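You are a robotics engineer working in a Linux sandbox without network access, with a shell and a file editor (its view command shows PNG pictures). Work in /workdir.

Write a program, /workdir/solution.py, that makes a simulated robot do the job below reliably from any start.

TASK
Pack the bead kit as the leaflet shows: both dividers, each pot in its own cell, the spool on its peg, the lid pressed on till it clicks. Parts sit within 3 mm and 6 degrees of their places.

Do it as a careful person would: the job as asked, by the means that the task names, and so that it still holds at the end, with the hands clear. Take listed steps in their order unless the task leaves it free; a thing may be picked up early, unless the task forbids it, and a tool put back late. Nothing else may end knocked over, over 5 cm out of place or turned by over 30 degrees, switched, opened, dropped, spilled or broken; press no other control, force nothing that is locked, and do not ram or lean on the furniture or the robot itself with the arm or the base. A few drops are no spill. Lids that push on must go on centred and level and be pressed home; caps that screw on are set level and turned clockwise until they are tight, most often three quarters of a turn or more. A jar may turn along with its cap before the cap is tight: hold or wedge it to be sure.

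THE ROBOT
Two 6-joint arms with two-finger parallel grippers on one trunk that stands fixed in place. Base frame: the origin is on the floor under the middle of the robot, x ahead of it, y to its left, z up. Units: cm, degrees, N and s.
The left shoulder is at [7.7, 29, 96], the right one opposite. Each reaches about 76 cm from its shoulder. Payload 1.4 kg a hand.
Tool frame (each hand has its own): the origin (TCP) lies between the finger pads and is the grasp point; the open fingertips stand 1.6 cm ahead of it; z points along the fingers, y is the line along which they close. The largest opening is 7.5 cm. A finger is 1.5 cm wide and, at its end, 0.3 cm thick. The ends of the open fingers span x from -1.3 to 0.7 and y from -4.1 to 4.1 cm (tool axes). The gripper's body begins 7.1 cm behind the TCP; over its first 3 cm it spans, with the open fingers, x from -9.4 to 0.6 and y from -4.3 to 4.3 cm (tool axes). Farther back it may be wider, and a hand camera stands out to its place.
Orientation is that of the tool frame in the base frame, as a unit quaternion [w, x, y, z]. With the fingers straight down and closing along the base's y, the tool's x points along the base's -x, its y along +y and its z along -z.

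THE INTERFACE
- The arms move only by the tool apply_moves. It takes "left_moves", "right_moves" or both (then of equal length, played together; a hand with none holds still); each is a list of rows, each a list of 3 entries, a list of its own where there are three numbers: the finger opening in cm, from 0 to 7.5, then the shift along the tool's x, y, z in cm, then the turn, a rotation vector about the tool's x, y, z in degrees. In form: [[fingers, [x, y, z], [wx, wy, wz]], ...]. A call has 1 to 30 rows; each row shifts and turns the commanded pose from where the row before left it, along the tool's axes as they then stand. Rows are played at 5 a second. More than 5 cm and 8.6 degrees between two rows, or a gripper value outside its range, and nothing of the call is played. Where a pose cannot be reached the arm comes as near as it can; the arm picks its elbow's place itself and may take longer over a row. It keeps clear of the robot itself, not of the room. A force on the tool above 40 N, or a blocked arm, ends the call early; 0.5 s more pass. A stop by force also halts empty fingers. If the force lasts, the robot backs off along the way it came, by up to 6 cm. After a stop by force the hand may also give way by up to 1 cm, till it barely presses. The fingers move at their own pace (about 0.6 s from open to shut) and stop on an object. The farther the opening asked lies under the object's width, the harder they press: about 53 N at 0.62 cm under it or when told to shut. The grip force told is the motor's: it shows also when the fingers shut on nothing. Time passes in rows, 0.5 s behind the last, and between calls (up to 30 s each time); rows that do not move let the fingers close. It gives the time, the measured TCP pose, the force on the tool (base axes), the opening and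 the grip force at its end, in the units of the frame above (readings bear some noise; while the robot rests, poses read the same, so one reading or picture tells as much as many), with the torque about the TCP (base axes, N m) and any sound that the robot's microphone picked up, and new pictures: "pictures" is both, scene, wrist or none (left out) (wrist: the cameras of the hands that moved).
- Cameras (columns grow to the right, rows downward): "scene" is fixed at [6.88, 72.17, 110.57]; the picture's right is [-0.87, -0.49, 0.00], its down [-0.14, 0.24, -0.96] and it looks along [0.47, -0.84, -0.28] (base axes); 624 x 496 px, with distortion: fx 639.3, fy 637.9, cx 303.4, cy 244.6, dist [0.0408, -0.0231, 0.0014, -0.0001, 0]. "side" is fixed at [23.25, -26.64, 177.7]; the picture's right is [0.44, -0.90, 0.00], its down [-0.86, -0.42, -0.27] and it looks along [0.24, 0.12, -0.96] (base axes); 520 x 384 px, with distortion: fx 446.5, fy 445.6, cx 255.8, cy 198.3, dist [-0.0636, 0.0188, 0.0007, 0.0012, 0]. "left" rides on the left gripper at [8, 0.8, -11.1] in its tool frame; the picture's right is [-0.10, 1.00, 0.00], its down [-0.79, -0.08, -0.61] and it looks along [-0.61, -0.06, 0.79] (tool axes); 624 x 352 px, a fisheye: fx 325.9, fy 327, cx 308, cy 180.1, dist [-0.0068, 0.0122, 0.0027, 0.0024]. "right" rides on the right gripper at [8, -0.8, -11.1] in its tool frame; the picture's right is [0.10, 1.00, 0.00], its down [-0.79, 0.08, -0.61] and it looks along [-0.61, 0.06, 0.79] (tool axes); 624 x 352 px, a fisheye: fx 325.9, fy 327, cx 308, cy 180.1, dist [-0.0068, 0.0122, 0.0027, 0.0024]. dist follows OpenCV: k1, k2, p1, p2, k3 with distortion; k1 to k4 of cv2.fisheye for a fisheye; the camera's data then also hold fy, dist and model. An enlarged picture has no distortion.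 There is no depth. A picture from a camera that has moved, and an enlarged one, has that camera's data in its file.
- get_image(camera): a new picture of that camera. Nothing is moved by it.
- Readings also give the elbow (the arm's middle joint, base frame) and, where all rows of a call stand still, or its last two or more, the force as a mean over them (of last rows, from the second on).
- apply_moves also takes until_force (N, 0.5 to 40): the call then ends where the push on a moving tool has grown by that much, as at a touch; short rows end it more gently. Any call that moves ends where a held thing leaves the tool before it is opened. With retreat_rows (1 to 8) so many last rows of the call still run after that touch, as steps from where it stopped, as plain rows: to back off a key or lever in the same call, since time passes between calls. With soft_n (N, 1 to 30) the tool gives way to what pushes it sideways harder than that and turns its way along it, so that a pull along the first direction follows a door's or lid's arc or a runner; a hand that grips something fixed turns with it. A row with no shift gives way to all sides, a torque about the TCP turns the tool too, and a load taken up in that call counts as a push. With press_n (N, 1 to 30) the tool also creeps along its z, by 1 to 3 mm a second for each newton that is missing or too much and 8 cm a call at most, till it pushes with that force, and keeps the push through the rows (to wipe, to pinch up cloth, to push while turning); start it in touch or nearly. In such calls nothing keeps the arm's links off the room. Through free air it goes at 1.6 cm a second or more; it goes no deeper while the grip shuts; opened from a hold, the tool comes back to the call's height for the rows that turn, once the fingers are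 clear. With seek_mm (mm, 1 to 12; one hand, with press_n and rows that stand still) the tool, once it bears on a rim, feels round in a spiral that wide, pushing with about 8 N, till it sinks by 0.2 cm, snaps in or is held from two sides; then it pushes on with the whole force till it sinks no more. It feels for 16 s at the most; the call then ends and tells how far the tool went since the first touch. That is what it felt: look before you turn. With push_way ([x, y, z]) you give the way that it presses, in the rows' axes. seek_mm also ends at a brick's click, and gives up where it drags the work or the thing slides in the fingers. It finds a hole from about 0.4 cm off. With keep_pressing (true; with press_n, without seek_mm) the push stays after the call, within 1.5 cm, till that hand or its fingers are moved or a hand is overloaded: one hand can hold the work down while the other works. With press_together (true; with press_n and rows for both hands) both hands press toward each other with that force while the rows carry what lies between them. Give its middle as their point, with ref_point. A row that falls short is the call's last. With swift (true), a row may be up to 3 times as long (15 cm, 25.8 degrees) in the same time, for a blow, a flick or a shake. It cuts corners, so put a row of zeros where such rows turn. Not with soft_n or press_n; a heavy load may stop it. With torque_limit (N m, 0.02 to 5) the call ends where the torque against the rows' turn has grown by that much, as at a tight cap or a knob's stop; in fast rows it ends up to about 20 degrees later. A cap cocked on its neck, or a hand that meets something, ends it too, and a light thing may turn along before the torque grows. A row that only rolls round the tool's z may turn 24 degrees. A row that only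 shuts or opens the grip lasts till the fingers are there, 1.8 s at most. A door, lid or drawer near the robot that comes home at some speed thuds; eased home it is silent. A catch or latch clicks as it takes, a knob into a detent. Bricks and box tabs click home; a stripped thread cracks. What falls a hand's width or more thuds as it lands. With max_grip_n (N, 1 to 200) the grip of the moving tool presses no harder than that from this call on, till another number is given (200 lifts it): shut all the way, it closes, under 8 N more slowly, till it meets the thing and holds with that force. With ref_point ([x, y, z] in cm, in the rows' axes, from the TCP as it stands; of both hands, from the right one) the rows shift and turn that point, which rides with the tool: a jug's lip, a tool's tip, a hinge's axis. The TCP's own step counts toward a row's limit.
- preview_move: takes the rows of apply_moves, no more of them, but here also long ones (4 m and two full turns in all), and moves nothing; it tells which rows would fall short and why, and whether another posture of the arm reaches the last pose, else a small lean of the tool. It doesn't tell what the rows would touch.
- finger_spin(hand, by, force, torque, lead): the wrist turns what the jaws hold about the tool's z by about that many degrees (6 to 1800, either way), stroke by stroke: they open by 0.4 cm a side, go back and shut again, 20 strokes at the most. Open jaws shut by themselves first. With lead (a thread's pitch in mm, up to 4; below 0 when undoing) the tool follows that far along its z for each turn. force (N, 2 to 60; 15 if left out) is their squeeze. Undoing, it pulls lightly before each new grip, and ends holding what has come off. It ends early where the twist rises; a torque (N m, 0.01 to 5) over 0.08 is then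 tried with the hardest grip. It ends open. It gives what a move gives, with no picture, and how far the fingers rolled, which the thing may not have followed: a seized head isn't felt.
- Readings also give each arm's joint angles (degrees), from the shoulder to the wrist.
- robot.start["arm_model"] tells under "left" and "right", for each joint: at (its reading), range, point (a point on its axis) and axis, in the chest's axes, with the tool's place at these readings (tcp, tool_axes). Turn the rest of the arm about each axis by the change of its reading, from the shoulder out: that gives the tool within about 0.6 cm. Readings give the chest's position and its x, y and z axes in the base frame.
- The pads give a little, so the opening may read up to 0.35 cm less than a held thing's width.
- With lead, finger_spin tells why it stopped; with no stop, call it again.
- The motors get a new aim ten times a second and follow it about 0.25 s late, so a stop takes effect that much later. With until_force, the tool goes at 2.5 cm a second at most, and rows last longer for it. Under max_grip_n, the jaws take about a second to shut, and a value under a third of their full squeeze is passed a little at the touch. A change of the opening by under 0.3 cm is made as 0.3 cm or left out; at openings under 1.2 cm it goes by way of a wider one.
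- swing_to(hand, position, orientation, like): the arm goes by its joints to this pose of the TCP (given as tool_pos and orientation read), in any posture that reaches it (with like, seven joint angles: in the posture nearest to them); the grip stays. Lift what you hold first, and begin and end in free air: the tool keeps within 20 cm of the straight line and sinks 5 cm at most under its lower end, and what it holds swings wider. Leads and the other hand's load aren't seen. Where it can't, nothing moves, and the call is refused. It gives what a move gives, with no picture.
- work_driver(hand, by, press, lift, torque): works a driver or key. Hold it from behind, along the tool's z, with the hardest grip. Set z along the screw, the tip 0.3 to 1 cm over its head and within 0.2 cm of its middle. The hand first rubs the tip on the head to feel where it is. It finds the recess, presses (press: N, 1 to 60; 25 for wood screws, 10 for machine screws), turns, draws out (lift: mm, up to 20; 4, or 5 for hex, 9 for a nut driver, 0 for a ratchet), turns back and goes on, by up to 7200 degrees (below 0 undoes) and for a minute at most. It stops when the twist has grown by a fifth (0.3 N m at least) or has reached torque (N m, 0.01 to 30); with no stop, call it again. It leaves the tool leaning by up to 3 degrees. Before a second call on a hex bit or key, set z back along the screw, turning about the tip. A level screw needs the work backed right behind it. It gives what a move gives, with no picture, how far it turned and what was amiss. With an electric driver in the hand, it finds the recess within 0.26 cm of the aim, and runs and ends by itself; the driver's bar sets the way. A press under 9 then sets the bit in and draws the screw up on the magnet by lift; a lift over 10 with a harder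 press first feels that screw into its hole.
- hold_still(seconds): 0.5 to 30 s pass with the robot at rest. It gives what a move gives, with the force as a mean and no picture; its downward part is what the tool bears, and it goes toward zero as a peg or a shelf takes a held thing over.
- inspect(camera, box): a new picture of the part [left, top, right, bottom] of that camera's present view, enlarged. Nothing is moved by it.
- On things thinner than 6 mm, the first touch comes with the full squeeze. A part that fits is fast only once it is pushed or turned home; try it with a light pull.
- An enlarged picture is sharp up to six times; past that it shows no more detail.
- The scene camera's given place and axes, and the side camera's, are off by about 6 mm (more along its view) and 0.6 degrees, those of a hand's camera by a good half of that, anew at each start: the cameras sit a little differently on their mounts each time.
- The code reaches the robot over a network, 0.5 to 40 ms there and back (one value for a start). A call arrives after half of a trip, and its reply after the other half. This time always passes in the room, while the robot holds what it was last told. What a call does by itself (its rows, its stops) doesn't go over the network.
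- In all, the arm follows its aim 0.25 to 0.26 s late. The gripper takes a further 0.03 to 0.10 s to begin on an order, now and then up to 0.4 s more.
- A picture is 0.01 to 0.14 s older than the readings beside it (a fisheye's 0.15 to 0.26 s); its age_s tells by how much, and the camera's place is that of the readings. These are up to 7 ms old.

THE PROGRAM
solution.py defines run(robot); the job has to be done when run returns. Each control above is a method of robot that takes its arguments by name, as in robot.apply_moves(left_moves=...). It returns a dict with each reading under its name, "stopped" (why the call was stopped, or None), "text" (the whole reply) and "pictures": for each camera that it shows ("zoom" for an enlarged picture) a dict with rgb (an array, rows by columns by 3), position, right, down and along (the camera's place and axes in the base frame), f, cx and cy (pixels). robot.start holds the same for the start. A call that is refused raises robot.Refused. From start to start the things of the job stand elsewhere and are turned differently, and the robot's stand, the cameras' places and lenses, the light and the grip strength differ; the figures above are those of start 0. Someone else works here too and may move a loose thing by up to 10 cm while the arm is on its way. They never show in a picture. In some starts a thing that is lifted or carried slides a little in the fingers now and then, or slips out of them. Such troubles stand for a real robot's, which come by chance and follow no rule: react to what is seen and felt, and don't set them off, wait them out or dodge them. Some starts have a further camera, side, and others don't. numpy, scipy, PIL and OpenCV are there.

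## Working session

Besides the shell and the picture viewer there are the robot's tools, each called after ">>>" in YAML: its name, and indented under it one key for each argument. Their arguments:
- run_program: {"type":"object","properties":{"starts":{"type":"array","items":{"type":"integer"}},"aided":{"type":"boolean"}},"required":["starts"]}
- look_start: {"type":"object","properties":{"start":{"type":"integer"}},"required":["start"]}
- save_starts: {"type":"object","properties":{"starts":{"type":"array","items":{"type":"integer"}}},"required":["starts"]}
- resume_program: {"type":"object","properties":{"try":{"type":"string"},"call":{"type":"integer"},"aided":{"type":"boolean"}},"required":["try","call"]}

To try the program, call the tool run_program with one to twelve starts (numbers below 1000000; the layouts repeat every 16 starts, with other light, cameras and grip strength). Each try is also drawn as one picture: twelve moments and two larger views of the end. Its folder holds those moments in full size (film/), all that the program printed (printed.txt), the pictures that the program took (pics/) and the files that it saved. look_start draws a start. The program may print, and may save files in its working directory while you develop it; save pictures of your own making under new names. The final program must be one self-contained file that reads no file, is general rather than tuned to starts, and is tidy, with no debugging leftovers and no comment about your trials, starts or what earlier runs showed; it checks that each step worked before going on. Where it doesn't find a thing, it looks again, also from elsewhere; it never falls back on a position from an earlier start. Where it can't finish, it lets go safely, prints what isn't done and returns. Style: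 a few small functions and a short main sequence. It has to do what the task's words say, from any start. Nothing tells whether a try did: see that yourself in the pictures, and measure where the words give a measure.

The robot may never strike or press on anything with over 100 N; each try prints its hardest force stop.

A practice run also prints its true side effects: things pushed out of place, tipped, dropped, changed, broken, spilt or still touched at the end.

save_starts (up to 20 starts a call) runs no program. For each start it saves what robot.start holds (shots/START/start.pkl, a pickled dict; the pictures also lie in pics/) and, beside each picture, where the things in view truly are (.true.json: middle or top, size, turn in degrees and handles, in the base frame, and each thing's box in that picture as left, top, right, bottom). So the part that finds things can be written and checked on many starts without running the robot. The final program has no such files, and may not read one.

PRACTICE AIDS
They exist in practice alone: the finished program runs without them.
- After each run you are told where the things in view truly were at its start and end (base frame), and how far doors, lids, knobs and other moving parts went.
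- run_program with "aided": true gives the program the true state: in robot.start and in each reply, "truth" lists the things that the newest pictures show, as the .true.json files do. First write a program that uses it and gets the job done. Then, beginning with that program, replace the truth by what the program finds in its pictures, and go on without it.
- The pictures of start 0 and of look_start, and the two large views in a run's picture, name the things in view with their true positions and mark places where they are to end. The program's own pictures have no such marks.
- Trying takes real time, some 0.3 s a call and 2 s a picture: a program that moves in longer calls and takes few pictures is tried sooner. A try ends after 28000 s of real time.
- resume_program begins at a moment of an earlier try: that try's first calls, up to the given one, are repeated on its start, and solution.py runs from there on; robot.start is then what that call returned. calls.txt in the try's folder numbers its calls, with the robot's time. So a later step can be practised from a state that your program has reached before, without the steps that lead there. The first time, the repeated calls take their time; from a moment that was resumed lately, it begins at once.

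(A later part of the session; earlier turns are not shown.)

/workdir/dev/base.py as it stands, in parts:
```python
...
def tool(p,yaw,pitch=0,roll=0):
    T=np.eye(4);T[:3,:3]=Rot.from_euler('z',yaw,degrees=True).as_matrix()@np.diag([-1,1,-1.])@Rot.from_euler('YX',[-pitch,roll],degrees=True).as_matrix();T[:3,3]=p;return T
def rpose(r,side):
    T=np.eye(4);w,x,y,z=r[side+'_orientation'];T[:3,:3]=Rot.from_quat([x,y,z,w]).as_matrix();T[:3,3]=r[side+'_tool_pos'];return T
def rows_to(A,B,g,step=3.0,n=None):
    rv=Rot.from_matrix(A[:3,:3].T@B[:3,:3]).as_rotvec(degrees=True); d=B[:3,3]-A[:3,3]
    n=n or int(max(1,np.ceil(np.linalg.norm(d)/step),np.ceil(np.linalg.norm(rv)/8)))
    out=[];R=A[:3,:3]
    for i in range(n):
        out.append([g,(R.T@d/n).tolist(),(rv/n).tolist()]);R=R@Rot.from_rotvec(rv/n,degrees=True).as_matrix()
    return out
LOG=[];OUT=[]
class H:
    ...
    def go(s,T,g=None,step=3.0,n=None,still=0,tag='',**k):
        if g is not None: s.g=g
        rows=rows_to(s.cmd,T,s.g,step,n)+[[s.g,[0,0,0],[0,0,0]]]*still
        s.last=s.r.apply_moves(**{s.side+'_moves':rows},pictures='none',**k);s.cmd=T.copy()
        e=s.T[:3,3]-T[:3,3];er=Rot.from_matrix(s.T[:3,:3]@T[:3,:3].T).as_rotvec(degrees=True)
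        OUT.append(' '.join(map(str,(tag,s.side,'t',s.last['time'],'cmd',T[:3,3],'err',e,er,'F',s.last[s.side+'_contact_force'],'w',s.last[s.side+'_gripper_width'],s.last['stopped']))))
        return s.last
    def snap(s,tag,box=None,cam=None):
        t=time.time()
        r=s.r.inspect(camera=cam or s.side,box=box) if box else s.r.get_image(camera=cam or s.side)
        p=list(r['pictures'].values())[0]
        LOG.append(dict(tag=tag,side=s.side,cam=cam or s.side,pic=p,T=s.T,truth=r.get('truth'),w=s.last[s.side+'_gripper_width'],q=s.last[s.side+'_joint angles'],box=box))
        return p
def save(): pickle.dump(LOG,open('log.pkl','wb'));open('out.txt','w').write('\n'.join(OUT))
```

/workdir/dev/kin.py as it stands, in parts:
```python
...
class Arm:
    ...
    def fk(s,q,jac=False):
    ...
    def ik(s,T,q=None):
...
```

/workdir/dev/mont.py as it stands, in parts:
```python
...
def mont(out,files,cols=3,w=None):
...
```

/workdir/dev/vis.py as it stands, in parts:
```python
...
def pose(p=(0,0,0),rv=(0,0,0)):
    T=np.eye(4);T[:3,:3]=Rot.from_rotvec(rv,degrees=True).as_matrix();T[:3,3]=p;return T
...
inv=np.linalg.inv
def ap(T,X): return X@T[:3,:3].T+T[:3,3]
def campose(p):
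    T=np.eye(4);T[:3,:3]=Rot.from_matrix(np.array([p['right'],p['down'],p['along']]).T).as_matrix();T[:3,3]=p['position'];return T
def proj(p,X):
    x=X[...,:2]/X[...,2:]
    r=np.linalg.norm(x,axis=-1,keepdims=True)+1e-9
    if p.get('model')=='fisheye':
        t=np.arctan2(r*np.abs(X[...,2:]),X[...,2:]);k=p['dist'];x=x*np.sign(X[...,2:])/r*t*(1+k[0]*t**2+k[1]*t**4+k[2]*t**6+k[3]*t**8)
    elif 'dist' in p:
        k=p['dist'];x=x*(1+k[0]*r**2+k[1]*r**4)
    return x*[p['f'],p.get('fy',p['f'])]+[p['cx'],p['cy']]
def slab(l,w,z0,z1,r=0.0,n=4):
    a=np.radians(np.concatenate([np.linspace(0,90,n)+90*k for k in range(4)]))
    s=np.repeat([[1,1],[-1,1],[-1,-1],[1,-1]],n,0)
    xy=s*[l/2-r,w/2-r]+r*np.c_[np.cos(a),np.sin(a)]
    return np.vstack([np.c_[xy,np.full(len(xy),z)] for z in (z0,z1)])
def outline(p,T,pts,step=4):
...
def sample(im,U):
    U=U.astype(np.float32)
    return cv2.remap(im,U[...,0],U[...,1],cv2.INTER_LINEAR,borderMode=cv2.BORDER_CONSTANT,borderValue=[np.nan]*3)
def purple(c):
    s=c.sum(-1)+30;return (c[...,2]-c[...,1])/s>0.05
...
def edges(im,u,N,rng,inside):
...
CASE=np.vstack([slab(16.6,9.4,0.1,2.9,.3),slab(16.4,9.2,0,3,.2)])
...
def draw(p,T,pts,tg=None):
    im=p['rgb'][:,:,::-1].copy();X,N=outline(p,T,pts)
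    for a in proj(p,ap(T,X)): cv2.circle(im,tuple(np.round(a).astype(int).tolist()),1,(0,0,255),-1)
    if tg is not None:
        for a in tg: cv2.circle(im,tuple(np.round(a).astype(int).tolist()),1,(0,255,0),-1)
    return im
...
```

View /workdir/dev/a.png

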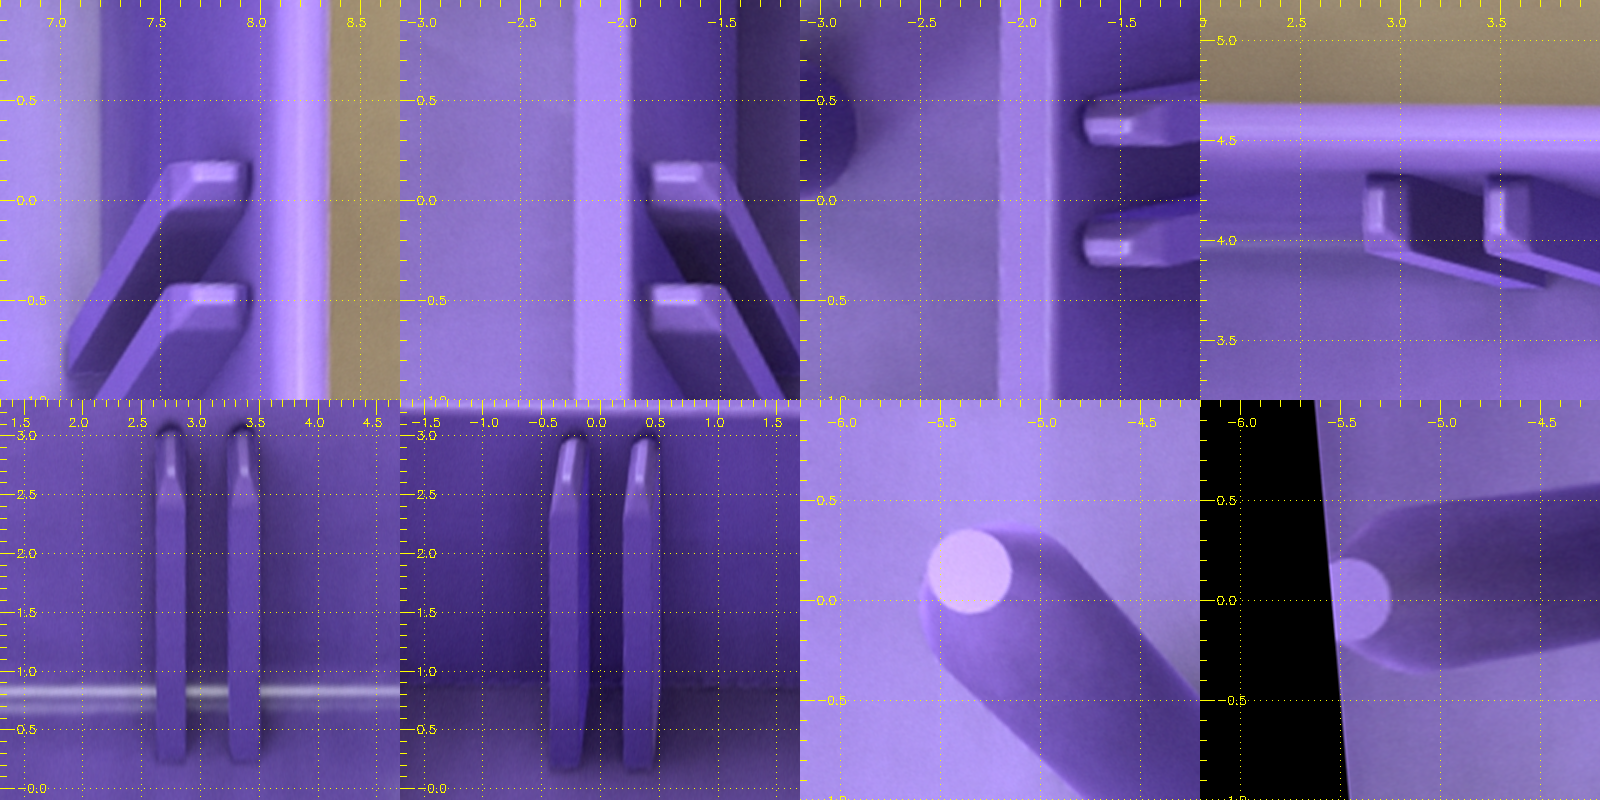

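```bash
cd /workdir; sed -n '/^J=/,/^def tool/p' dev/kin.py | sed '$d' | sed 's/st=st/st/' > dev/arm.py; cat dev/base.py dev/arm.py > solution.py; cat >> solution.py <<'E'
def run(robot):
    L=H(robot,'left')
    rng=np.random.default_rng(0);D=[]
    h=L;A=Arm(h.side,robot.start)
    def path(qs,tag):
        rows=[]
        for q in qs:
            T=A.fk(q);rows+=rows_to(h.cmd,T,7.5,n=1);h.cmd=T
        h.last=robot.apply_moves(left_moves=rows,pictures='none')
        D.append(dict(qs=np.array(qs),T=h.T,q=np.array(h.last[h.side+'_joint angles'])[J],F=h.last[h.side+'_contact_force'],tag=tag))
        return D[-1]['q']
    h.go(tool([44,10,86],20,15))
    q0,e=A.ik(h.cmd)
    q=path([q0],'init');q=path([q],'init')
    for a in np.arange(0.5,2.01,0.125):
        for s in (1,-1):
            sg=s*np.array([1,1,-1,1,1,1])
            q=path([q+a*sg*np.array([.6,1.1,1,.8,.7,.7]),q],'pulse%.2f'%(s*a))
    for i in range(12):
        sg=np.array([1,1,-1,1,1,1])
        q=path([q0-2.5*sg,q0-2.5*sg,q0-1.2*sg,q0],'approach')
    for i in range(12):
        t=q0+rng.uniform(-1,1,6)
        q=path([t+a*sg*np.array([.6,1.1,1,.8,.7,.7]) for a in (2,-1.7,1.4,-1.2,1,-.85,.7,-.55,.4,-.25,0)],'dither')
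    for j in range(6):
        q=path([q],'c')
        for d in [.15]*7:
            c=D[-1]['qs'][-1].copy();c[j]+=d;q=path([c],'j%d'%j)
    pickle.dump((D,robot.start['arm_model']),open('d.pkl','wb'))
E
cat > dev/fr2.py <<'E'
import sys,pickle,glob;sys.path.insert(0,'dev')
from kin import *
np.set_printoptions(precision=2,suppress=True,linewidth=200,floatmode='fixed',sign=' ')
def fine(a,q,T):
    F,Jm=a.fk(q,True);Jm=Jm*np.pi/180
    e=np.r_[(T[:3,3]-F[:3,3])/.01,Rot.from_matrix(T[:3,:3]@F[:3,:3].T).as_rotvec()/np.radians(.04),np.zeros(6)]
    M=np.vstack([Jm[:3]/.01,Jm[3:]/np.radians(.04),np.eye(6)/.035])
    return q+np.linalg.lstsq(M,e,rcond=None)[0]
if __name__=='__main__':
  D,m=pickle.load(open(sys.argv[1],'rb'));a=Arm('left',{'arm_model':m,'chest position':[0,0,96]});pq=0
  for d in D:
    q=fine(a,d['q'],d['T'])
    print(d['tag'][:10].ljust(10),'dq',q-pq,'e',d['qs'][-1]-q);pq=q
E
```

```text
(no output)
```

>>> run_program:
  starts: [0]

```text
start 0: the program ran to its end; ended at 111 s after 101 calls; force stops 0; side effects: none; picture: runs/007_start0/film.png
truly, at the start (base frame, cm): purple bead case middle [41.4, -5.7, 75.5], turned -75.0 degrees; long divider middle [41.7, 18.5, 75.8], turned -90.0 degrees; short divider middle [46.7, 18.5, 75.8], turned -90.0 degrees; pink bead pot middle [60.4, -25.6, 76.1], turned -76.0 degrees; yellow bead pot middle [68.0, -34.4, 76.1], turned 159.0 degrees; blue bead pot middle [52.1, -0.5, 76.1], turned 0.0 degrees; orange bead pot middle [47.6, -31.4, 76.1], turned -56.0 degrees; elastic cord spool middle [52.2, -20.7, 76.0], turned -84.0 degrees; clear case lid middle [61.3, 28.1, 76.7], turned 179.0 degrees
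truly, at the end (base frame, cm): purple bead case middle [41.4, -5.7, 75.5], turned -75.0 degrees; long divider middle [41.7, 18.5, 75.8], turned -90.0 degrees; short divider middle [46.7, 18.5, 75.8], turned -90.0 degrees; pink bead pot middle [60.4, -25.6, 76.1], turned -76.0 degrees; yellow bead pot middle [68.0, -34.4, 76.1], turned 159.0 degrees; blue bead pot middle [52.1, -0.5, 76.1], turned 0.0 degrees; orange bead pot middle [47.6, -31.4, 76.1], turned -56.0 degrees; elastic cord spool middle [52.2, -20.7, 76.0], turned -84.0 degrees; clear case lid middle [61.3, 28.1, 76.7], turned 179.0 degrees; leaflet middle [76.9, -8.0, 87.3], turned -87.0 degrees; gift box middle [45.2, 50.5, 76.0], turned -90.0 degrees
```

```bash
cd /workdir; python3 dev/fr2.py runs/007_start0/d.pkl | awk '/^j/{j=substr($1,2,1); gsub(/[\[\]]/," "); printf "%s(%s,%s) ",$1,$(3+j),$(10+j); next} /^c /{print ""; next} {print}'
```

```text
init       dq [  28.03   35.00   84.67   50.57  100.53   46.29] e [-0.27  0.55 -0.37 -0.63  0.52  0.48]
init       dq [ 0.10 -0.10  0.14 -0.07 -0.09 -0.01] e [-0.13  0.10 -0.11  0.11  0.06  0.01]
pulse0.50  dq [ 0.07  0.04 -0.11  0.36 -0.01 -0.01] e [-0.11 -0.05  0.10 -0.35 -0.03  0.02]
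pulse-0.50 dq [ 0.14  0.01  0.09 -0.14 -0.01  0.01] e [-0.15 -0.06 -0.09  0.19 -0.02  0.02]
pulse0.62  dq [-0.17  0.01 -0.08  0.22  0.02  0.09] e [ 0.12  0.02  0.09 -0.23 -0.04 -0.07]
pulse-0.62 dq [ 0.02 -0.04  0.10 -0.13 -0.10  0.01] e [-0.00  0.07 -0.11  0.10  0.06  0.02]
pulse0.75  dq [ 0.11  0.05 -0.11  0.20  0.03  0.00] e [-0.11 -0.08  0.09 -0.20 -0.07  0.02]
pulse-0.75 dq [-0.08 -0.04  0.07 -0.03 -0.03  0.02] e [ 0.07  0.05 -0.08  0.04  0.06 -0.00]
pulse0.88  dq [ 0.05 -0.02  0.01  0.12 -0.01  0.08] e [-0.08 -0.03  0.02 -0.08 -0.03 -0.08]
pulse-0.88 dq [ 0.01  0.03  0.08  0.01 -0.03  0.01] e [ 0.01 -0.06 -0.06  0.02  0.00  0.01]
pulse1.00  dq [ 0.03  0.10 -0.17  0.22  0.14  0.07] e [-0.02 -0.07  0.21 -0.21 -0.14 -0.06]
pulse-1.00 dq [-0.02  0.02  0.19 -0.12 -0.03 -0.00] e [-0.00  0.01 -0.18  0.12 -0.01  0.04]
pulse1.12  dq [ 0.08 -0.02  0.00  0.09  0.01  0.09] e [-0.08  0.03  0.02 -0.07 -0.02 -0.05]
pulse-1.12 dq [-0.01 -0.06  0.44 -0.45 -0.20 -0.11] e [ 0.03  0.09 -0.42  0.48  0.18  0.16]
pulse1.25  dq [ 0.13  0.24 -0.31  0.18 -0.02  0.17] e [-0.10 -0.25  0.29 -0.20  0.00 -0.21]
pulse-1.25 dq [ 0.08 -0.16  0.49 -0.19 -0.21 -0.11] e [-0.08  0.12 -0.51  0.18  0.21  0.10]
pulse1.38  dq [ 0.12  0.31 -0.40  0.26  0.11  0.06] e [-0.10 -0.29  0.39 -0.28 -0.09 -0.06]
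pulse-1.38 dq [-0.01 -0.29  0.77 -0.39 -0.18 -0.11] e [ 0.00  0.30 -0.78  0.41  0.19  0.14]
pulse1.50  dq [ 0.08  0.29 -0.39  0.18  0.19  0.25] e [-0.07 -0.29  0.42 -0.16 -0.21 -0.21]
pulse-1.50 dq [ 0.01 -0.26  0.78 -0.20 -0.27 -0.51] e [ 0.01  0.28 -0.77  0.24  0.26  0.51]
pulse1.62  dq [ 0.18  0.29 -0.33  0.26  0.13  0.24] e [-0.17 -0.31  0.36 -0.22 -0.17 -0.24]
pulse-1.62 dq [ 0.09 -0.52  0.18  0.01 -0.20 -0.13] e [-0.06  0.51 -0.22 -0.03  0.23  0.09]
pulse1.75  dq [ 0.25  0.70 -0.52  0.37  0.22  0.29] e [-0.21 -0.69  0.49 -0.40 -0.19 -0.30]
pulse-1.75 dq [-0.11 -0.69  0.77 -0.13 -0.47 -0.09] e [ 0.10  0.70 -0.78  0.13  0.48  0.09]
pulse1.88  dq [ 0.22  0.83 -0.08  0.13  0.13  0.18] e [-0.22 -0.83  0.10 -0.09 -0.15 -0.19]
pulse-1.88 dq [-0.13 -0.68  0.62 -0.18 -0.47 -0.11] e [ 0.10  0.65 -0.62  0.18  0.52  0.12]
pulse2.00  dq [ 0.27  0.75 -0.21 -0.00  0.22  0.14] e [-0.27 -0.80  0.19 -0.01 -0.20 -0.12]
pulse-2.00 dq [-0.16 -0.78  0.82 -0.50 -0.53 -0.45] e [ 0.19  0.78 -0.83  0.48  0.53  0.43]
approach   dq [-1.92 -0.45 -2.18 -1.54  1.72 -0.10] e [ 0.28  0.98 -1.05  0.86  0.46  0.50]
approach   dq [ 0.12  0.14 -0.51  0.66  0.11  0.21] e [ 0.16  0.84 -0.55  0.20  0.36  0.29]
approach   dq [-0.02 -0.15  0.06 -0.22 -0.01  0.09] e [ 0.18  0.99 -0.60  0.42  0.36  0.20]
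approach   dq [ 0.04  0.29 -0.51  0.51  0.00 -0.09] e [ 0.15  0.69 -0.09 -0.09  0.36  0.29]
approach   dq [-0.15 -0.25  0.76 -0.78  0.03 -0.23] e [ 0.29  0.94 -0.84  0.69  0.33  0.51]
approach   dq [ 0.01 -0.22  0.33 -0.25  0.02  0.04] e [ 0.28  1.16 -1.17  0.94  0.31  0.47]
approach   dq [ 0.01  0.59 -0.63  0.55 -0.07  0.20] e [ 0.28  0.57 -0.55  0.39  0.38  0.27]
approach   dq [ 0.10 -0.31  0.37 -0.12  0.25  0.13] e [ 0.18  0.87 -0.92  0.50  0.13  0.15]
approach   dq [-0.19  0.16 -0.65  0.33 -0.39 -0.35] e [ 0.37  0.71 -0.27  0.18  0.52  0.49]
approach   dq [ 0.07  0.11  0.41 -0.28  0.04  0.04] e [ 0.31  0.61 -0.67  0.46  0.48  0.46]
approach   dq [-0.03 -0.05 -0.06 -0.15 -0.14  0.03] e [ 0.34  0.66 -0.62  0.62  0.62  0.42]
approach   dq [-0.03 -0.36  0.31 -0.23  0.07 -0.40] e [ 0.37  1.01 -0.93  0.84  0.55  0.82]
dither     dq [ 0.62  0.78 -1.84 -0.09  1.01  1.56] e [ 0.02 -0.23 -0.01 -0.03  0.17  0.09]
dither     dq [-0.11  0.81  1.19  1.46 -0.02 -1.80] e [ 0.07 -0.12 -0.19  0.35  0.19  0.08]
dither     dq [ 0.50 -1.03  0.24 -1.35  0.13  1.11] e [ 0.07 -0.48 -0.06  0.17  0.16  0.05]
dither     dq [-1.04  0.50 -1.40 -0.02 -0.40  0.05] e [-0.01 -0.21 -0.07  0.09  0.18  0.21]
dither     dq [ 0.71  0.08  1.79  1.60 -0.11  0.08] e [-0.08 -0.37  0.08  0.20  0.31  0.14]
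dither     dq [ 0.11  0.19 -1.91 -0.30 -0.10 -0.45] e [-0.05 -0.55  0.27 -0.02  0.09 -0.09]
dither     dq [-0.33  0.59  1.94 -0.78 -0.08 -0.20] e [-0.12 -0.14 -0.08  0.04  0.26  0.13]
dither     dq [ 0.10 -0.98 -1.04  0.90 -0.56  0.51] e [-0.00 -0.26 -0.12  0.20  0.13  0.22]
dither     dq [-0.87  0.94  0.53 -1.13  1.36 -0.92] e [-0.15 -0.21  0.14  0.03  0.07  0.01]
dither     dq [ 0.36 -1.44 -0.45  1.09 -1.29 -0.09] e [-0.01 -0.13 -0.08  0.05  0.07  0.09]
dither     dq [ 0.14  0.20 -0.64 -0.45 -0.03  1.22] e [-0.01 -0.23 -0.16  0.07  0.24  0.11]
dither     dq [-0.44  1.25  0.55 -0.96  0.66  0.35] e [ 0.02  0.00 -0.16  0.08  0.23  0.27]

j0(0.14,-0.08) j0(0.03,0.04) j0(0.05,0.14) j0(0.07,0.22) j0(0.02,0.35) j0(0.29,0.21) j0(0.14,0.22) 
j1(-0.03,0.14) j1(-0.00,0.30) j1(0.18,0.27) j1(0.02,0.40) j1(0.03,0.52) j1(0.22,0.45) j1(-0.04,0.63) 
j2(0.01,0.16) j2(0.23,0.09) j2(-0.03,0.27) j2(0.04,0.38) j2(0.30,0.23) j2(0.28,0.10) j2(0.00,0.25) 
j3(0.01,0.23) j3(-0.00,0.38) j3(0.55,-0.01) j3(0.01,0.13) j3(0.00,0.28) j3(-0.00,0.43) j3(0.52,0.06) 
j4(0.08,0.09) j4(-0.00,0.24) j4(-0.01,0.40) j4(0.44,0.11) j4(-0.02,0.28) j4(0.01,0.43) j4(0.00,0.58) 
j5(-0.00,0.07) j5(0.00,0.22) j5(0.19,0.18) j5(0.02,0.30) j5(0.08,0.38) j5(0.02,0.50) j5(0.22,0.44) 
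```

```bash
cd /workdir; cat > dev/t3.py <<'E'
import sys;sys.path.insert(0,'dev')
from vis import *
L=pickle.load(open('runs/004_start0/log.pkl','rb'))+pickle.load(open('runs/006_start0/log.pkl','rb'))
S=pickle.load(open('shots/0/start.pkl','rb'))['pictures'];seen=set()
for l in L:
    if l['box'] and tuple(l['box']) not in seen and len(seen)<9 or l['cam']=='scene' and len(seen)<20:
        seen.add(tuple(l['box']));p=l['pic'];n=S[l['cam']];h,w=p['rgb'].shape[:2]
        ray=lambda u,v:np.array([(u-p['cx'])/p['f'],(v-p['cy'])/p['f'],1])
        b=np.array(l['box'],float).reshape(2,2)
        if l['cam'] in('left','right'):
            K=np.array([[n['f'],0,n['cx']],[0,n['fy'],n['cy']],[0,0,1]])
            c=np.array([[b[0,0],b[0,1]],[b[1,0],b[0,1]],[b[1,0],b[1,1]],[b[0,0],b[1,1]]])
            x=cv2.fisheye.undistortPoints(c[None],K,n['dist'])[0]*p['f']+[p['cx'],p['cy']]
            print(l['box'],p['f'],x.min(0),x.max(0),x[[0,2]].ravel())
        else: print(l['box'],p['f'],proj(n,ray(0,0)),proj(n,ray(w,h)))
E
python3 dev/t3.py
cat dev/base.py dev/arm.py > solution.py; sed -n '/^def pose/,/^def outline/p' dev/vis.py | sed '$d' >> solution.py; cat >> solution.py <<'E'
def run(robot):
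    Hs={s:H(robot,s) for s in('left','right')}
    c=[t for t in robot.start['truth'] if 'bead case' in t['name']][0]
    Tc=pose([*c['centre'][:2],74],[0,0,c['yaw']]);CASE=slab(16.6,9.4,0,3)
    rng=np.random.default_rng(0)
    for s,sg in(('left',1),('right',-1)): Hs[s].go(tool([28,38*sg,98],0))
    for s,sg in(('left',1),('right',-1)):
        h=Hs[s];A=Arm(s,robot.start);n=0;nat=robot.start['pictures'][s]
        mount=inv(rpose(robot.start,s))@campose(nat)
        for it in range(3000):
            az=np.degrees(np.arctan2(Tc[1,3]-30*sg,Tc[0,3]-6))
            T=tool(Tc[:3,3]+[*rng.uniform(-14,14,2),rng.uniform(11,22)],az+rng.uniform(-95,95),rng.uniform(-5,35))
            u=proj(nat,ap(inv(T@mount)@Tc,CASE))
            if u[:,1].min()<0 or u[:,1].max()>185 or u[:,0].min()<90 or u[:,0].max()>530: continue
            q,e=A.ik(T)
            if e>0.02 or q[2]<20 or np.abs(q[3])>84 or T[0,3]>60: continue
            M=h.cmd.copy();M[2,3]=max(M[2,3],88);h.go(T,still=1)
            h.snap('c',[int(u[:,0].min()-25),max(0,int(u[:,1].min()-25)),int(u[:,0].max()+25),int(u[:,1].max()+25)]);n+=1
            if n==12: break
        h.go(tool([44,22*sg,90],0),still=1)
        h.snap('f',[200,100,420,240]);h.go(h.cmd,3.0,still=2);h.snap('f',[240,110,380,230]);h.go(h.cmd,7.5,still=2)
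        sc=robot.start['pictures']['scene'];u=proj(sc,ap(inv(campose(sc))@h.T,np.array([[-2,0,-3.]])))[0]
        try: h.snap('fs',[int(u[0]-70),int(u[1]-55),int(u[0]+70),int(u[1]+55)],'scene')
        except Exception as e: print(e)
        h.go(tool([28,38*sg,98],0))
    LOG.append(dict(tag='meta',Tc=Tc,start={k:v for k,v in robot.start.items()}))
    save()
E
```

```text
[120, 0, 500, 300] 416.5 [-0.35 72.3 ] [623.91 551.2 ] [ -0.35  74.18 601.69 551.2 ]
[100, 0, 520, 300] 364.1 [-0.22 95.34] [623.83 528.29] [ -0.22  97.28 600.95 528.29]
[150, 60, 470, 300] 553.3 [-0.24 78.04] [623.74 545.52] [ -0.24  79.16 623.68 545.52]
[230, 100, 430, 300] 1586.0 [203.95  99.82] [456.15 300.29]
[190, 0, 490, 200] 549.9 [ -0.13 100.71] [623.86 522.73] [ -0.13 129.06 578.42 522.73]
[195, 50, 265, 120] 2327.8 [22.09 17.4 ] [601.91 605.97] [ 22.09  17.4  601.91 605.97]
[250, 110, 320, 180] 2327.8 [55.26 56.11] [567.92 567.99] [ 55.26  56.11 566.55 567.99]
[330, 60, 400, 130] 2327.8 [36.25 30.22] [586.86 592.92] [ 42.6   55.26 558.71 583.34]
[375, 80, 445, 150] 2327.8 [16.18 28.15] [607.81 595.56] [ 31.08  66.3  573.96 584.83]
[60, 340, 170, 440] 3185.0 [ 51.98 339.84] [178.22 439.73]
[100, 400, 170, 460] 5320.0 [ 97.45 399.77] [172.91 459.66]
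[195, 355, 300, 435] 3812.1 [195.1  353.08] [299.98 436.67]
[250, 285, 315, 350] 4881.1 [241.65 284.97] [323.44 350.01]
[315, 250, 375, 310] 5284.0 [307.26 249.96] [382.84 310.03]
```

>>> run_program:
  starts: [0,3,4,11,13,14]
  aided: true

```text
start 0: the program ran to its end; ended at 73 s after 64 calls; force stops 0; side effects: none; picture: runs/008_start0/film.png
truly, at the start (base frame, cm): purple bead case middle [41.4, -5.7, 75.5], turned -75.0 degrees; long divider middle [41.7, 18.5, 75.8], turned -90.0 degrees; short divider middle [46.7, 18.5, 75.8], turned -90.0 degrees; pink bead pot middle [60.4, -25.6, 76.1], turned -76.0 degrees; yellow bead pot middle [68.0, -34.4, 76.1], turned 159.0 degrees; blue bead pot middle [52.1, -0.5, 76.1], turned 0.0 degrees; orange bead pot middle [47.6, -31.4, 76.1], turned -56.0 degrees; elastic cord spool middle [52.2, -20.7, 76.0], turned -84.0 degrees; clear case lid middle [61.3, 28.1, 76.7], turned 179.0 degrees
truly, at the end (base frame, cm): purple bead case middle [41.4, -5.7, 75.5], turned -75.0 degrees; long divider middle [41.7, 18.5, 75.8], turned -90.0 degrees; short divider middle [46.7, 18.5, 75.8], turned -90.0 degrees; pink bead pot middle [60.4, -25.6, 76.1], turned -76.0 degrees; yellow bead pot middle [68.0, -34.4, 76.1], turned 159.0 degrees; blue bead pot middle [52.1, -0.5, 76.1], turned 0.0 degrees; orange bead pot middle [47.6, -31.4, 76.1], turned -56.0 degrees; elastic cord spool middle [52.2, -20.7, 76.0], turned -84.0 degrees; clear case lid middle [61.3, 28.1, 76.7], turned 179.0 degrees; gift box middle [45.2, 50.5, 76.0], turned -90.0 degrees

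start 3: the program ran to its end; ended at 86 s after 64 calls; force stops 0; side effects: none; picture: runs/008_start3/film.png
truly, at the start (base frame, cm): purple bead case middle [47.2, 1.9, 75.5], turned -122.0 degrees; long divider middle [41.7, 23.5, 75.8], turned -90.0 degrees; short divider middle [46.7, 23.5, 75.8], turned -90.0 degrees; pink bead pot middle [45.1, -18.4, 76.1], turned 68.0 degrees; yellow bead pot middle [42.0, -25.3, 76.1], turned 5.0 degrees; blue bead pot middle [53.7, -23.6, 76.1], turned 95.0 degrees; orange bead pot middle [44.4, -39.0, 76.1], turned -68.0 degrees; elastic cord spool middle [35.8, -34.4, 76.0], turned -3.0 degrees; clear case lid middle [63.0, 11.2, 76.7], turned 96.0 degrees
truly, at the end (base frame, cm): purple bead case middle [47.2, 1.9, 75.5], turned -122.0 degrees; long divider middle [41.7, 23.5, 75.8], turned -90.0 degrees; short divider middle [46.7, 23.5, 75.8], turned -90.0 degrees; pink bead pot middle [45.1, -18.4, 76.1], turned 68.0 degrees; yellow bead pot middle [42.0, -25.3, 76.1], turned 5.0 degrees; blue bead pot middle [53.7, -23.6, 76.1], turned 95.0 degrees; orange bead pot middle [44.4, -39.0, 76.1], turned -68.0 degrees; elastic cord spool middle [35.8, -34.4, 76.0], turned -3.0 degrees; clear case lid middle [63.0, 11.2, 76.7], turned 96.0 degrees; gift box middle [45.2, 55.5, 76.0], turned -90.0 degrees

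start 4: the program ran to its end; ended at 75 s after 64 calls; force stops 0; side effects: none; picture: runs/008_start4/film.png
truly, at the start (base frame, cm): purple bead case middle [37.9, 5.5, 75.5], turned 140.0 degrees; long divider middle [36.7, 33.5, 75.8], turned -90.0 degrees; short divider middle [41.7, 33.5, 75.8], turned -90.0 degrees; pink bead pot middle [49.0, -24.4, 76.1], turned 25.0 degrees; yellow bead pot middle [56.0, 14.3, 76.1], turned -85.0 degrees; blue bead pot middle [52.1, 6.8, 76.1], turned -29.0 degrees; orange bead pot middle [56.8, -12.6, 76.1], turned 47.0 degrees; elastic cord spool middle [53.4, -4.7, 76.0], turned 8.0 degrees; clear case lid middle [52.2, 32.5, 76.7], turned 91.0 degrees
truly, at the end (base frame, cm): purple bead case middle [37.9, 5.5, 75.5], turned 140.0 degrees; long divider middle [36.7, 33.5, 75.8], turned -90.0 degrees; short divider middle [41.7, 33.5, 75.8], turned -90.0 degrees; pink bead pot middle [49.0, -24.4, 76.1], turned 25.0 degrees; yellow bead pot middle [56.0, 14.3, 76.1], turned -85.0 degrees; blue bead pot middle [52.1, 6.8, 76.1], turned -29.0 degrees; orange bead pot middle [56.8, -12.6, 76.1], turned 47.0 degrees; elastic cord spool middle [53.4, -4.7, 76.0], turned 8.0 degrees; clear case lid middle [52.2, 32.5, 76.7], turned 91.0 degrees; gift box middle [40.2, 65.5, 76.0], turned -90.0 degrees

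start 11: the program ran to its end; ended at 73 s after 64 calls; force stops 0; side effects: none; picture: runs/008_start11/film.png
truly, at the start (base frame, cm): purple bead case middle [38.9, -3.5, 75.5], turned -172.0 degrees; long divider middle [36.7, 28.5, 75.8], turned -90.0 degrees; short divider middle [41.7, 28.5, 75.8], turned -90.0 degrees; pink bead pot middle [35.7, 9.2, 76.1], turned -143.0 degrees; yellow bead pot middle [46.8, -18.9, 76.1], turned 164.0 degrees; blue bead pot middle [60.3, -6.0, 76.1], turned -97.0 degrees; orange bead pot middle [30.3, -28.2, 76.1], turned 92.0 degrees; elastic cord spool middle [59.2, -24.2, 76.0], turned 113.0 degrees; clear case lid middle [55.4, 18.7, 76.7], turned 68.0 degrees
truly, at the end (base frame, cm): purple bead case middle [38.9, -3.5, 75.5], turned -172.0 degrees; long divider middle [36.7, 28.5, 75.8], turned -90.0 degrees; short divider middle [41.7, 28.5, 75.8], turned -90.0 degrees; pink bead pot middle [35.7, 9.2, 76.1], turned -143.0 degrees; yellow bead pot middle [46.8, -18.9, 76.1], turned 164.0 degrees; blue bead pot middle [60.3, -6.0, 76.1], turned -97.0 degrees; orange bead pot middle [30.3, -28.2, 76.1], turned 92.0 degrees; elastic cord spool middle [59.2, -24.2, 76.0], turned 113.0 degrees; clear case lid middle [55.4, 18.7, 76.7], turned 68.0 degrees; gift box middle [40.2, 60.5, 76.0], turned -90.0 degrees

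start 13: the program ran to its end; ended at 76 s after 64 calls; force stops 0; side effects: none; picture: runs/008_start13/film.png
truly, at the start (base frame, cm): purple bead case middle [35.4, -2.7, 75.5], turned -179.0 degrees; long divider middle [36.7, 28.5, 75.8], turned -90.0 degrees; short divider middle [41.7, 28.5, 75.8], turned -90.0 degrees; pink bead pot middle [31.8, -25.4, 76.1], turned -16.0 degrees; yellow bead pot middle [41.8, -15.0, 76.1], turned 137.0 degrees; blue bead pot middle [61.0, 12.2, 76.1], turned 130.0 degrees; orange bead pot middle [34.2, -14.4, 76.1], turned -57.0 degrees; elastic cord spool middle [57.2, -20.6, 76.0], turned -174.0 degrees; clear case lid middle [54.0, 30.0, 76.7], turned 119.0 degrees
truly, at the end (base frame, cm): purple bead case middle [35.4, -2.7, 75.5], turned -179.0 degrees; long divider middle [36.7, 28.5, 75.8], turned -90.0 degrees; short divider middle [41.7, 28.5, 75.8], turned -90.0 degrees; pink bead pot middle [31.8, -25.4, 76.1], turned -16.0 degrees; yellow bead pot middle [41.8, -15.0, 76.1], turned 137.0 degrees; blue bead pot middle [61.0, 12.2, 76.1], turned 130.0 degrees; orange bead pot middle [34.2, -14.4, 76.1], turned -57.0 degrees; elastic cord spool middle [57.2, -20.6, 76.0], turned -174.0 degrees; clear case lid middle [54.0, 30.0, 76.7], turned 119.0 degrees; gift box middle [40.2, 60.5, 76.0], turned -90.0 degrees

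start 14: the program ran to its end; ended at 76 s after 64 calls; force stops 0; side effects: none; picture: runs/008_start14/film.png
truly, at the start (base frame, cm): purple bead case middle [48.6, 4.4, 75.5], turned -90.0 degrees; long divider middle [46.7, 23.5, 75.8], turned -90.0 degrees; short divider middle [51.7, 23.5, 75.8], turned -90.0 degrees; pink bead pot middle [46.9, -19.1, 76.1], turned 151.0 degrees; yellow bead pot middle [49.5, -33.1, 76.1], turned -76.0 degrees; blue bead pot middle [67.5, -30.9, 76.1], turned 177.0 degrees; orange bead pot middle [51.4, -11.7, 76.1], turned -54.0 degrees; elastic cord spool middle [67.4, 1.4, 76.0], turned 95.0 degrees; clear case lid middle [65.6, 29.4, 76.7], turned -58.0 degrees
truly, at the end (base frame, cm): purple bead case middle [48.6, 4.4, 75.5], turned -90.0 degrees; long divider middle [46.7, 23.5, 75.8], turned -90.0 degrees; short divider middle [51.7, 23.5, 75.8], turned -90.0 degrees; pink bead pot middle [46.9, -19.1, 76.1], turned 151.0 degrees; yellow bead pot middle [49.5, -33.1, 76.1], turned -76.0 degrees; blue bead pot middle [67.5, -30.9, 76.1], turned 177.0 degrees; orange bead pot middle [51.4, -11.7, 76.1], turned -54.0 degrees; elastic cord spool middle [67.4, 1.4, 76.0], turned 95.0 degrees; clear case lid middle [65.6, 29.4, 76.7], turned -58.0 degrees; gift box middle [50.2, 55.5, 76.0], turned -90.0 degrees
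```

```bash
cd /workdir; cat > dev/t4.py <<'E'
import sys,glob;sys.path.insert(0,'dev')
from vis import *;from mont import mont
import vis
from kin import Arm,J
from fr2 import fine
np.set_printoptions(precision=2,suppress=True,linewidth=200,floatmode='fixed',sign=' ')
PART=np.array([[x,y,2.8] for x in(-2.3,-2.0) for y in(-4.1,4.1)])
def edges2(im,u,N,rng):
    t=np.arange(-rng-2,rng+2.1,.5);C=sample(im,u[:,None]+N[:,None]*t[:,None]);ok=(np.isfinite(C).all(-1)&purple(C)).all(1);C=np.nan_to_num(C).sum(-1)
    g=np.zeros(C.shape);g[:,1:-1]=C[:,:-2]-C[:,2:]
    i=np.clip(g.argmax(1),2,len(t)-3);r=np.arange(len(u));W=np.stack([g[r,i+j] for j in (-2,-1,0,1,2)],1);W=W-W.min(1,keepdims=True)+1e-6
    return t[i]+.5*(W@np.arange(-2,3))/W.sum(1),ok&(g[r,i]>20)
def fitc(p,T):
    im=p['rgb'].astype(np.float32);T0=T.copy();x=np.zeros(6);sig=np.array([3,3,3,5,5,5])
    for rng in (90,50,25,12,6,4,3,3):
        X,N=outline(p,T,CASE);k=~((np.abs(X[:,0])<4.2)&(X[:,1]<-4)&(X[:,2]<1));X,N=X[k],N[k]
        u=proj(p,ap(T,X));d,g=edges(im,u,N,rng,purple);X,N,tg=X[g],N[g],(u+N*d[:,None])[g];n0=len(X)
        if rng<7:
            X2,N2=outline(p,T,PART);k=np.abs(X2[:,1])<4.05;X2,N2=X2[k],N2[k];u=proj(p,ap(T,X2));d,g=edges2(im,u,N2,rng)
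            X2,N2,t2=X2[g],N2[g],(u+N2*d[:,None])[g]
            if USE: X,N,tg=np.vstack([X,X2]),np.vstack([N,N2]),np.vstack([tg,t2])
        f=lambda x:np.r_[((proj(p,ap(T0@pose(x[:3],x[3:]),X))-tg)*N).sum(1)/(rng/6),x/sig*(4 if rng>10 else 1)]
        x=least_squares(f,x,loss='cauchy').x;T=T0@pose(x[:3],x[3:])
    return T,X,N,tg,n0
USE=1
if __name__=='__main__':
  D=[]
  for f in sorted(glob.glob('runs/008*/log.pkl')):
    L=pickle.load(open(f,'rb'));Tc=L[-1]['Tc'];st=L[-1]['start']
    for l in L:
        if l['tag']=='c':
            p=l['pic'];C=campose(p);T,X,N,tg,n0=fitc(p,inv(C)@Tc)
            res=((proj(p,ap(T,X))-tg)*N).sum(1)
            tl=Tc@inv(T)@inv(C)@l['T']
            A=Arm(l['side'],st);q=fine(A,np.array(l['q'])[J],l['T'])
            D.append(dict(f=f,side=l['side'],p=p,T=T,X=X,N=N,tg=tg,n0=n0,C=C,Tc=Tc,read=l['T'],true=tl,q=q,A=A))
            if 'start0' in f or 'start3' in f: print(f[9:16],l['side'][0],len(X),n0,'res %.2f %.2f'%(np.median(np.abs(res)),np.mean(np.abs(res)>1)),'dpos',tl[:3,3]-l['T'][:3,3],'drot',Rot.from_matrix(l['T'][:3,:3].T@tl[:3,:3]).as_rotvec(degrees=True),q.round().astype(int))
  pickle.dump(D,open('dev/D.pkl','wb'))
E
time python3 dev/t4.py
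```

```text
start0/ l 430 310 res 0.28 0.29 dpos [ 0.08  0.01  0.39] drot [-1.62  0.09  2.82] [ 28  21 101  50  61 -75]
start0/ l 444 305 res 0.40 0.31 dpos [-0.13  0.02  0.47] drot [-0.56 -1.66  2.25] [ 29  30  96  31  83 -14]
start0/ l 412 294 res 0.26 0.24 dpos [-0.32 -0.33  0.54] drot [-0.22 -1.63  2.30] [ 39   3 113  37  85  -9]
start0/ l 319 241 res 0.21 0.16 dpos [-0.55 -0.50  0.11] drot [ 0.85 -1.20  1.75] [  55   15   99   51  101   36]
start0/ l 404 283 res 0.19 0.07 dpos [-0.42 -0.70 -0.25] drot [-1.07 -1.41  2.27] [ 47  40  55  80  88 -28]
start0/ l 310 233 res 0.19 0.15 dpos [-0.60 -0.53  0.10] drot [ 0.89 -1.18  1.76] [  56   14  102   47  104   38]
start0/ l 308 229 res 0.24 0.13 dpos [-0.49 -0.39  0.22] drot [ 0.71 -1.31  1.69] [  57   14  113   28  102   24]
start0/ l 314 240 res 0.18 0.04 dpos [-0.79 -0.75 -0.05] drot [ 1.80 -0.73  1.64] [  51   22   85   70  105   79]
start0/ l 432 316 res 0.25 0.14 dpos [-0.08 -0.35  0.39] drot [-1.61  0.14  3.07] [ 29  25  92  56  65 -75]
start0/ l 342 255 res 0.24 0.13 dpos [-0.33 -0.39 -0.11] drot [ 1.65 -1.20  1.86] [ 39  33  72  74  90  59]
start0/ l 386 271 res 0.28 0.13 dpos [-0.53 -0.63  0.15] drot [-0.72 -1.74  2.10] [37 34 69 68 90 -2]
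start0/ l 289 233 res 0.22 0.10 dpos [-0.89 -0.27 -0.46] drot [ 1.30 -1.41  1.79] [  66   48   58   60  108   53]
start0/ r 308 244 res 0.20 0.11 dpos [-0.62 -0.61 -0.29] drot [ 1.50  0.03 -3.35] [ 44 -15 127  41 109  33]
start0/ r 331 255 res 0.21 0.08 dpos [-0.66 -0.42  0.10] drot [ 1.31 -0.25 -3.28] [  35    4  108   56   98   33]
start0/ r 303 233 res 0.24 0.17 dpos [-0.44 -0.18  0.06] drot [ 1.04 -0.33 -3.24] [  53   22  106   50  116   86]
start0/ r 303 241 res 0.21 0.11 dpos [-0.71 -0.40 -0.15] drot [ 1.31  0.27 -3.45] [ 37  -9 132  33 104  27]
start0/ r 317 241 res 0.15 0.07 dpos [-0.77 -0.37  0.13] drot [ 1.35  0.40 -3.10] [  23    9  110   41   95   13]
start0/ r 349 263 res 0.19 0.06 dpos [-0.63 -0.56  0.03] drot [ 1.26  0.01 -2.98] [ 35  16  97  53  99  34]
start0/ r 320 252 res 0.22 0.12 dpos [-0.70 -0.48 -0.17] drot [ 1.18 -0.33 -3.09] [  42    1  117   47  107   48]
start0/ r 346 239 res 0.14 0.10 dpos [ 0.37 -0.43  0.16] drot [-0.27  1.67 -2.89] [ 19  27  85  61  76 -63]
start0/ r 423 320 res 0.29 0.13 dpos [ 0.67 -0.71  0.28] drot [-0.76  1.62 -2.68] [ 23  31  69  75  83 -54]
start0/ r 331 253 res 0.14 0.02 dpos [-0.49 -0.02  0.07] drot [ 0.31 -0.48 -3.13] [  41   20   86   72  100   79]
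start0/ r 319 236 res 0.20 0.04 dpos [-0.51 -0.50  0.28] drot [ 1.39  0.51 -2.99] [ 30  24  91  59  92  13]
start0/ r 305 231 res 0.23 0.10 dpos [-0.28 -0.79 -0.05] drot [ 1.33  0.66 -3.05] [  38   21  106   37   96   20]
start3/ l 302 214 res 0.24 0.04 dpos [-0.52 -0.29  0.23] drot [ 0.87 -0.32  1.77] [  55   43   58   66  104   47]
start3/ l 354 262 res 0.26 0.06 dpos [-0.13 -0.14  0.43] drot [-1.35  0.33  2.54] [ 15  25  96  52  61 -78]
start3/ l 312 244 res 0.26 0.12 dpos [-0.42 -0.09  0.17] drot [-0.59 -1.63  2.08] [ 23   5 111  38  83 -13]
start3/ l 301 233 res 0.22 0.08 dpos [-0.38 -0.16  0.11] drot [ 1.13 -1.09  1.89] [  40   11  103   49  100   31]
start3/ l 329 248 res 0.21 0.11 dpos [-0.37 -0.42  0.05] drot [-1.14 -1.00  2.00] [ 34  40  56  80  88 -30]
start3/ l 387 271 res 0.24 0.19 dpos [-0.15 -0.08  0.38] drot [-1.55  0.54  2.43] [ 15  41  69  66  61 -82]
start3/ l 272 217 res 0.28 0.19 dpos [-0.23 -0.24  0.12] drot [ 0.84 -1.18  1.81] [ 28  23  99  41  97  25]
start3/ l 294 228 res 0.23 0.06 dpos [-0.38 -0.16  0.13] drot [ 1.14 -0.97  1.64] [  41   10  107   45  103   34]
start3/ l 290 229 res 0.26 0.10 dpos [-0.30 -0.16  0.23] drot [ 0.47 -1.30  1.53] [  42   11  117   26  100   20]
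start3/ l 275 177 res 0.20 0.18 dpos [-0.27 -0.64 -0.02] drot [ 0.49  0.01  1.34] [  51   48   52   77  111   83]
start3/ l 368 268 res 0.24 0.07 dpos [-0.11 -0.17  0.40] drot [-1.43  0.33  2.52] [ 16  30  85  59  65 -77]
start3/ l 301 222 res 0.19 0.10 dpos [-0.34 -0.22  0.20] drot [ 0.75 -0.84  1.76] [ 48  28  91  42  99  25]
start3/ r 157 124 res 0.09 0.07 dpos [ 2.10  0.98 -1.04] drot [-4.24  5.01  3.48] [ 37  12 115  34  77 -33]
start3/ r 136 99 res 0.10 0.10 dpos [ 1.12 -2.96 -1.01] drot [-3.02  6.25 -0.75] [ 39  24  81  62  98  34]
start3/ r 202 171 res 0.60 0.32 dpos [ 16.30 -15.35  -2.06] drot [-10.26  91.65  -1.95] [  52   41   76   59  116   81]
start3/ r 134 122 res 0.26 0.40 dpos [ 6.17 -4.53 -1.14] drot [-18.17  21.54   5.22] [  41   11  111   33  104   27]
start3/ r 306 225 res 0.27 0.06 dpos [ 0.17 -2.67 -1.15] drot [-7.75 -0.50  1.75] [ 38  56  43  77  88 -87]
start3/ r 81 78 res 0.20 0.22 dpos [ 2.03 -0.87 -0.82] drot [ 0.34  6.53 -1.63] [  44   21   94   50  107   48]
start3/ r 341 258 res 0.28 0.15 dpos [-1.36 -2.15 -1.51] drot [-7.43  3.18  3.47] [ 25  50  46  76  76 -60]
start3/ r 328 238 res 0.25 0.02 dpos [ 0.46 -2.16 -0.58] drot [ 6.99 -0.94  0.03] [  46   38   75   71  105  103]
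start3/ r 412 310 res 0.27 0.05 dpos [-0.33 -1.91 -0.90] drot [-3.89  5.00  2.42] [ 28  38  76  48  81 -29]
start3/ r 152 115 res 0.13 0.14 dpos [ 1.17  0.75 -0.53] drot [ 0.62  7.62  1.59] [ 32  14  98  52  91   6]
start3/ r 162 162 res 0.10 0.10 dpos [-3.31  2.84 -0.35] drot [ 8.51  8.62  0.14] [ 27  47  50  74  81 -42]
start3/ r 331 263 res 0.26 0.17 dpos [ 0.70 -1.78 -0.26] drot [-3.47  2.91  2.44] [ 34  10 104  51  79 -39]
real	0m12.470s
user	0m11.975s
sys	0m0.580s
```

```bash
cd /workdir; cat > dev/t5.py <<'E'
import sys,glob;sys.path.insert(0,'dev')
from vis import *;from mont import mont
np.set_printoptions(precision=2,suppress=True,linewidth=200,floatmode='fixed',sign=' ')
D=pickle.load(open('dev/D.pkl','rb'))
keys=sorted({(d['f'],d['side']) for d in D})
def err(d,x):
    A=d['A'];T=d['read']@inv(A.fk(d['q']))@A.fk(d['q']+x[:6])@pose(x[6:9],x[9:12])
    return np.r_[(T[:3,3]-d['true'][:3,3]),Rot.from_matrix(T[:3,:3].T@d['true'][:3,:3]).as_rotvec(degrees=True)]
for k in keys:
    S=[d for d in D if (d['f'],d['side'])==k and len(d['X'])>220]
    f=lambda x:np.r_[np.concatenate([err(d,x)/[.1,.1,.1,.3,.3,.2] for d in S]),x/([3]*6+[.3]*3+[.5]*3)]
    x=least_squares(f,np.zeros(12),loss='soft_l1').x;E=np.array([err(d,x) for d in S])
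    print(k[0][9:16],k[1][0],len(S),'q',x[:6],'m',x[6:],'med',np.median(np.abs(E),0))
S=[d for d in D if 'start3' in d['f'] and d['side']=='right']
mont('dev/a.png',[draw(d['p'],inv(d['C'])@d['Tc'],CASE,d['tg']) for d in S[:8]],4,320)
L=pickle.load(open('runs/008_start0/log.pkl','rb'));L2=pickle.load(open('runs/008_start11/log.pkl','rb'))
mont('dev/b.png',[l['pic']['rgb'][:,:,::-1] for l in L+L2 if l['tag'] in('f','fs')][:9],3,520)
E
python3 dev/t5.py
```

```text
start0/ l 12 q [ 1.03 -0.87  1.51 -2.42  0.32 -1.13] m [ 0.20 -0.06 -0.28 -0.22  0.11  0.04] med [ 0.09  0.06  0.22  0.11  0.15  0.08]
start0/ r 12 q [ 0.33  0.21  0.25  0.12  1.13 -2.66] m [ 0.45 -0.04 -0.42  0.11  0.26 -0.05] med [ 0.10  0.09  0.11  0.10  0.14  0.08]
start11 l 12 q [-1.58  0.74 -0.96  3.03 -0.53 -1.01] m [-0.10  0.28  0.06 -0.05 -0.43 -0.02] med [ 0.07  0.13  0.07  0.22  0.12  0.07]
start11 r 11 q [-0.78  2.22 -3.32  4.66  1.71  0.35] m [-0.06 -0.00  0.24 -0.27 -0.06  0.01] med [ 0.06  0.19  0.09  0.34  0.28  0.17]
start13 l 11 q [-1.58  2.32 -1.59  3.89  0.29 -3.52] m [-0.37 -0.19  0.31  0.09  0.10  0.10] med [ 0.07  0.16  0.19  0.19  0.13  0.09]
start13 r 12 q [-0.14  0.17  0.35 -0.04  0.84 -0.53] m [-0.12  0.08 -0.08 -0.31  0.00 -0.03] med [ 0.06  0.13  0.11  0.10  0.22  0.12]
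start14 l 12 q [ 0.21 -1.46  1.73 -1.53  0.25 -0.10] m [-0.17 -0.17  0.16 -0.24  0.11  0.03] med [ 0.07  0.13  0.20  0.11  0.09  0.03]
start14 r 12 q [-1.14  1.25 -1.89  2.02 -0.62 -0.21] m [ 0.12  0.39  0.24 -0.72 -0.20 -0.06] med [ 0.05  0.26  0.14  0.19  0.36  0.22]
start3/ l 12 q [ 0.47 -1.45  1.77 -1.83  0.06 -1.43] m [ 0.13 -0.15 -0.06 -0.21  0.34  0.07] med [ 0.07  0.05  0.10  0.21  0.20  0.07]
start3/ r 5 q [-2.44  4.26 -5.37  7.80 -0.55 -0.86] m [-0.13  0.14  0.07 -0.68 -0.27 -0.05] med [ 0.48  0.09  0.14  0.58  0.12  0.31]
start4/ l 12 q [ 0.95  1.06 -1.29 -0.16 -0.15  0.48] m [ 0.51 -0.03 -0.22 -0.95 -0.48 -0.01] med [ 0.14  0.18  0.35  0.40  0.48  0.30]
start4/ r 12 q [-0.32 -1.83  1.58  0.63  2.04 -4.23] m [-0.32  0.26  1.24  0.26  0.27 -0.11] med [ 0.31  0.24  0.23  0.37  0.25  0.37]
```

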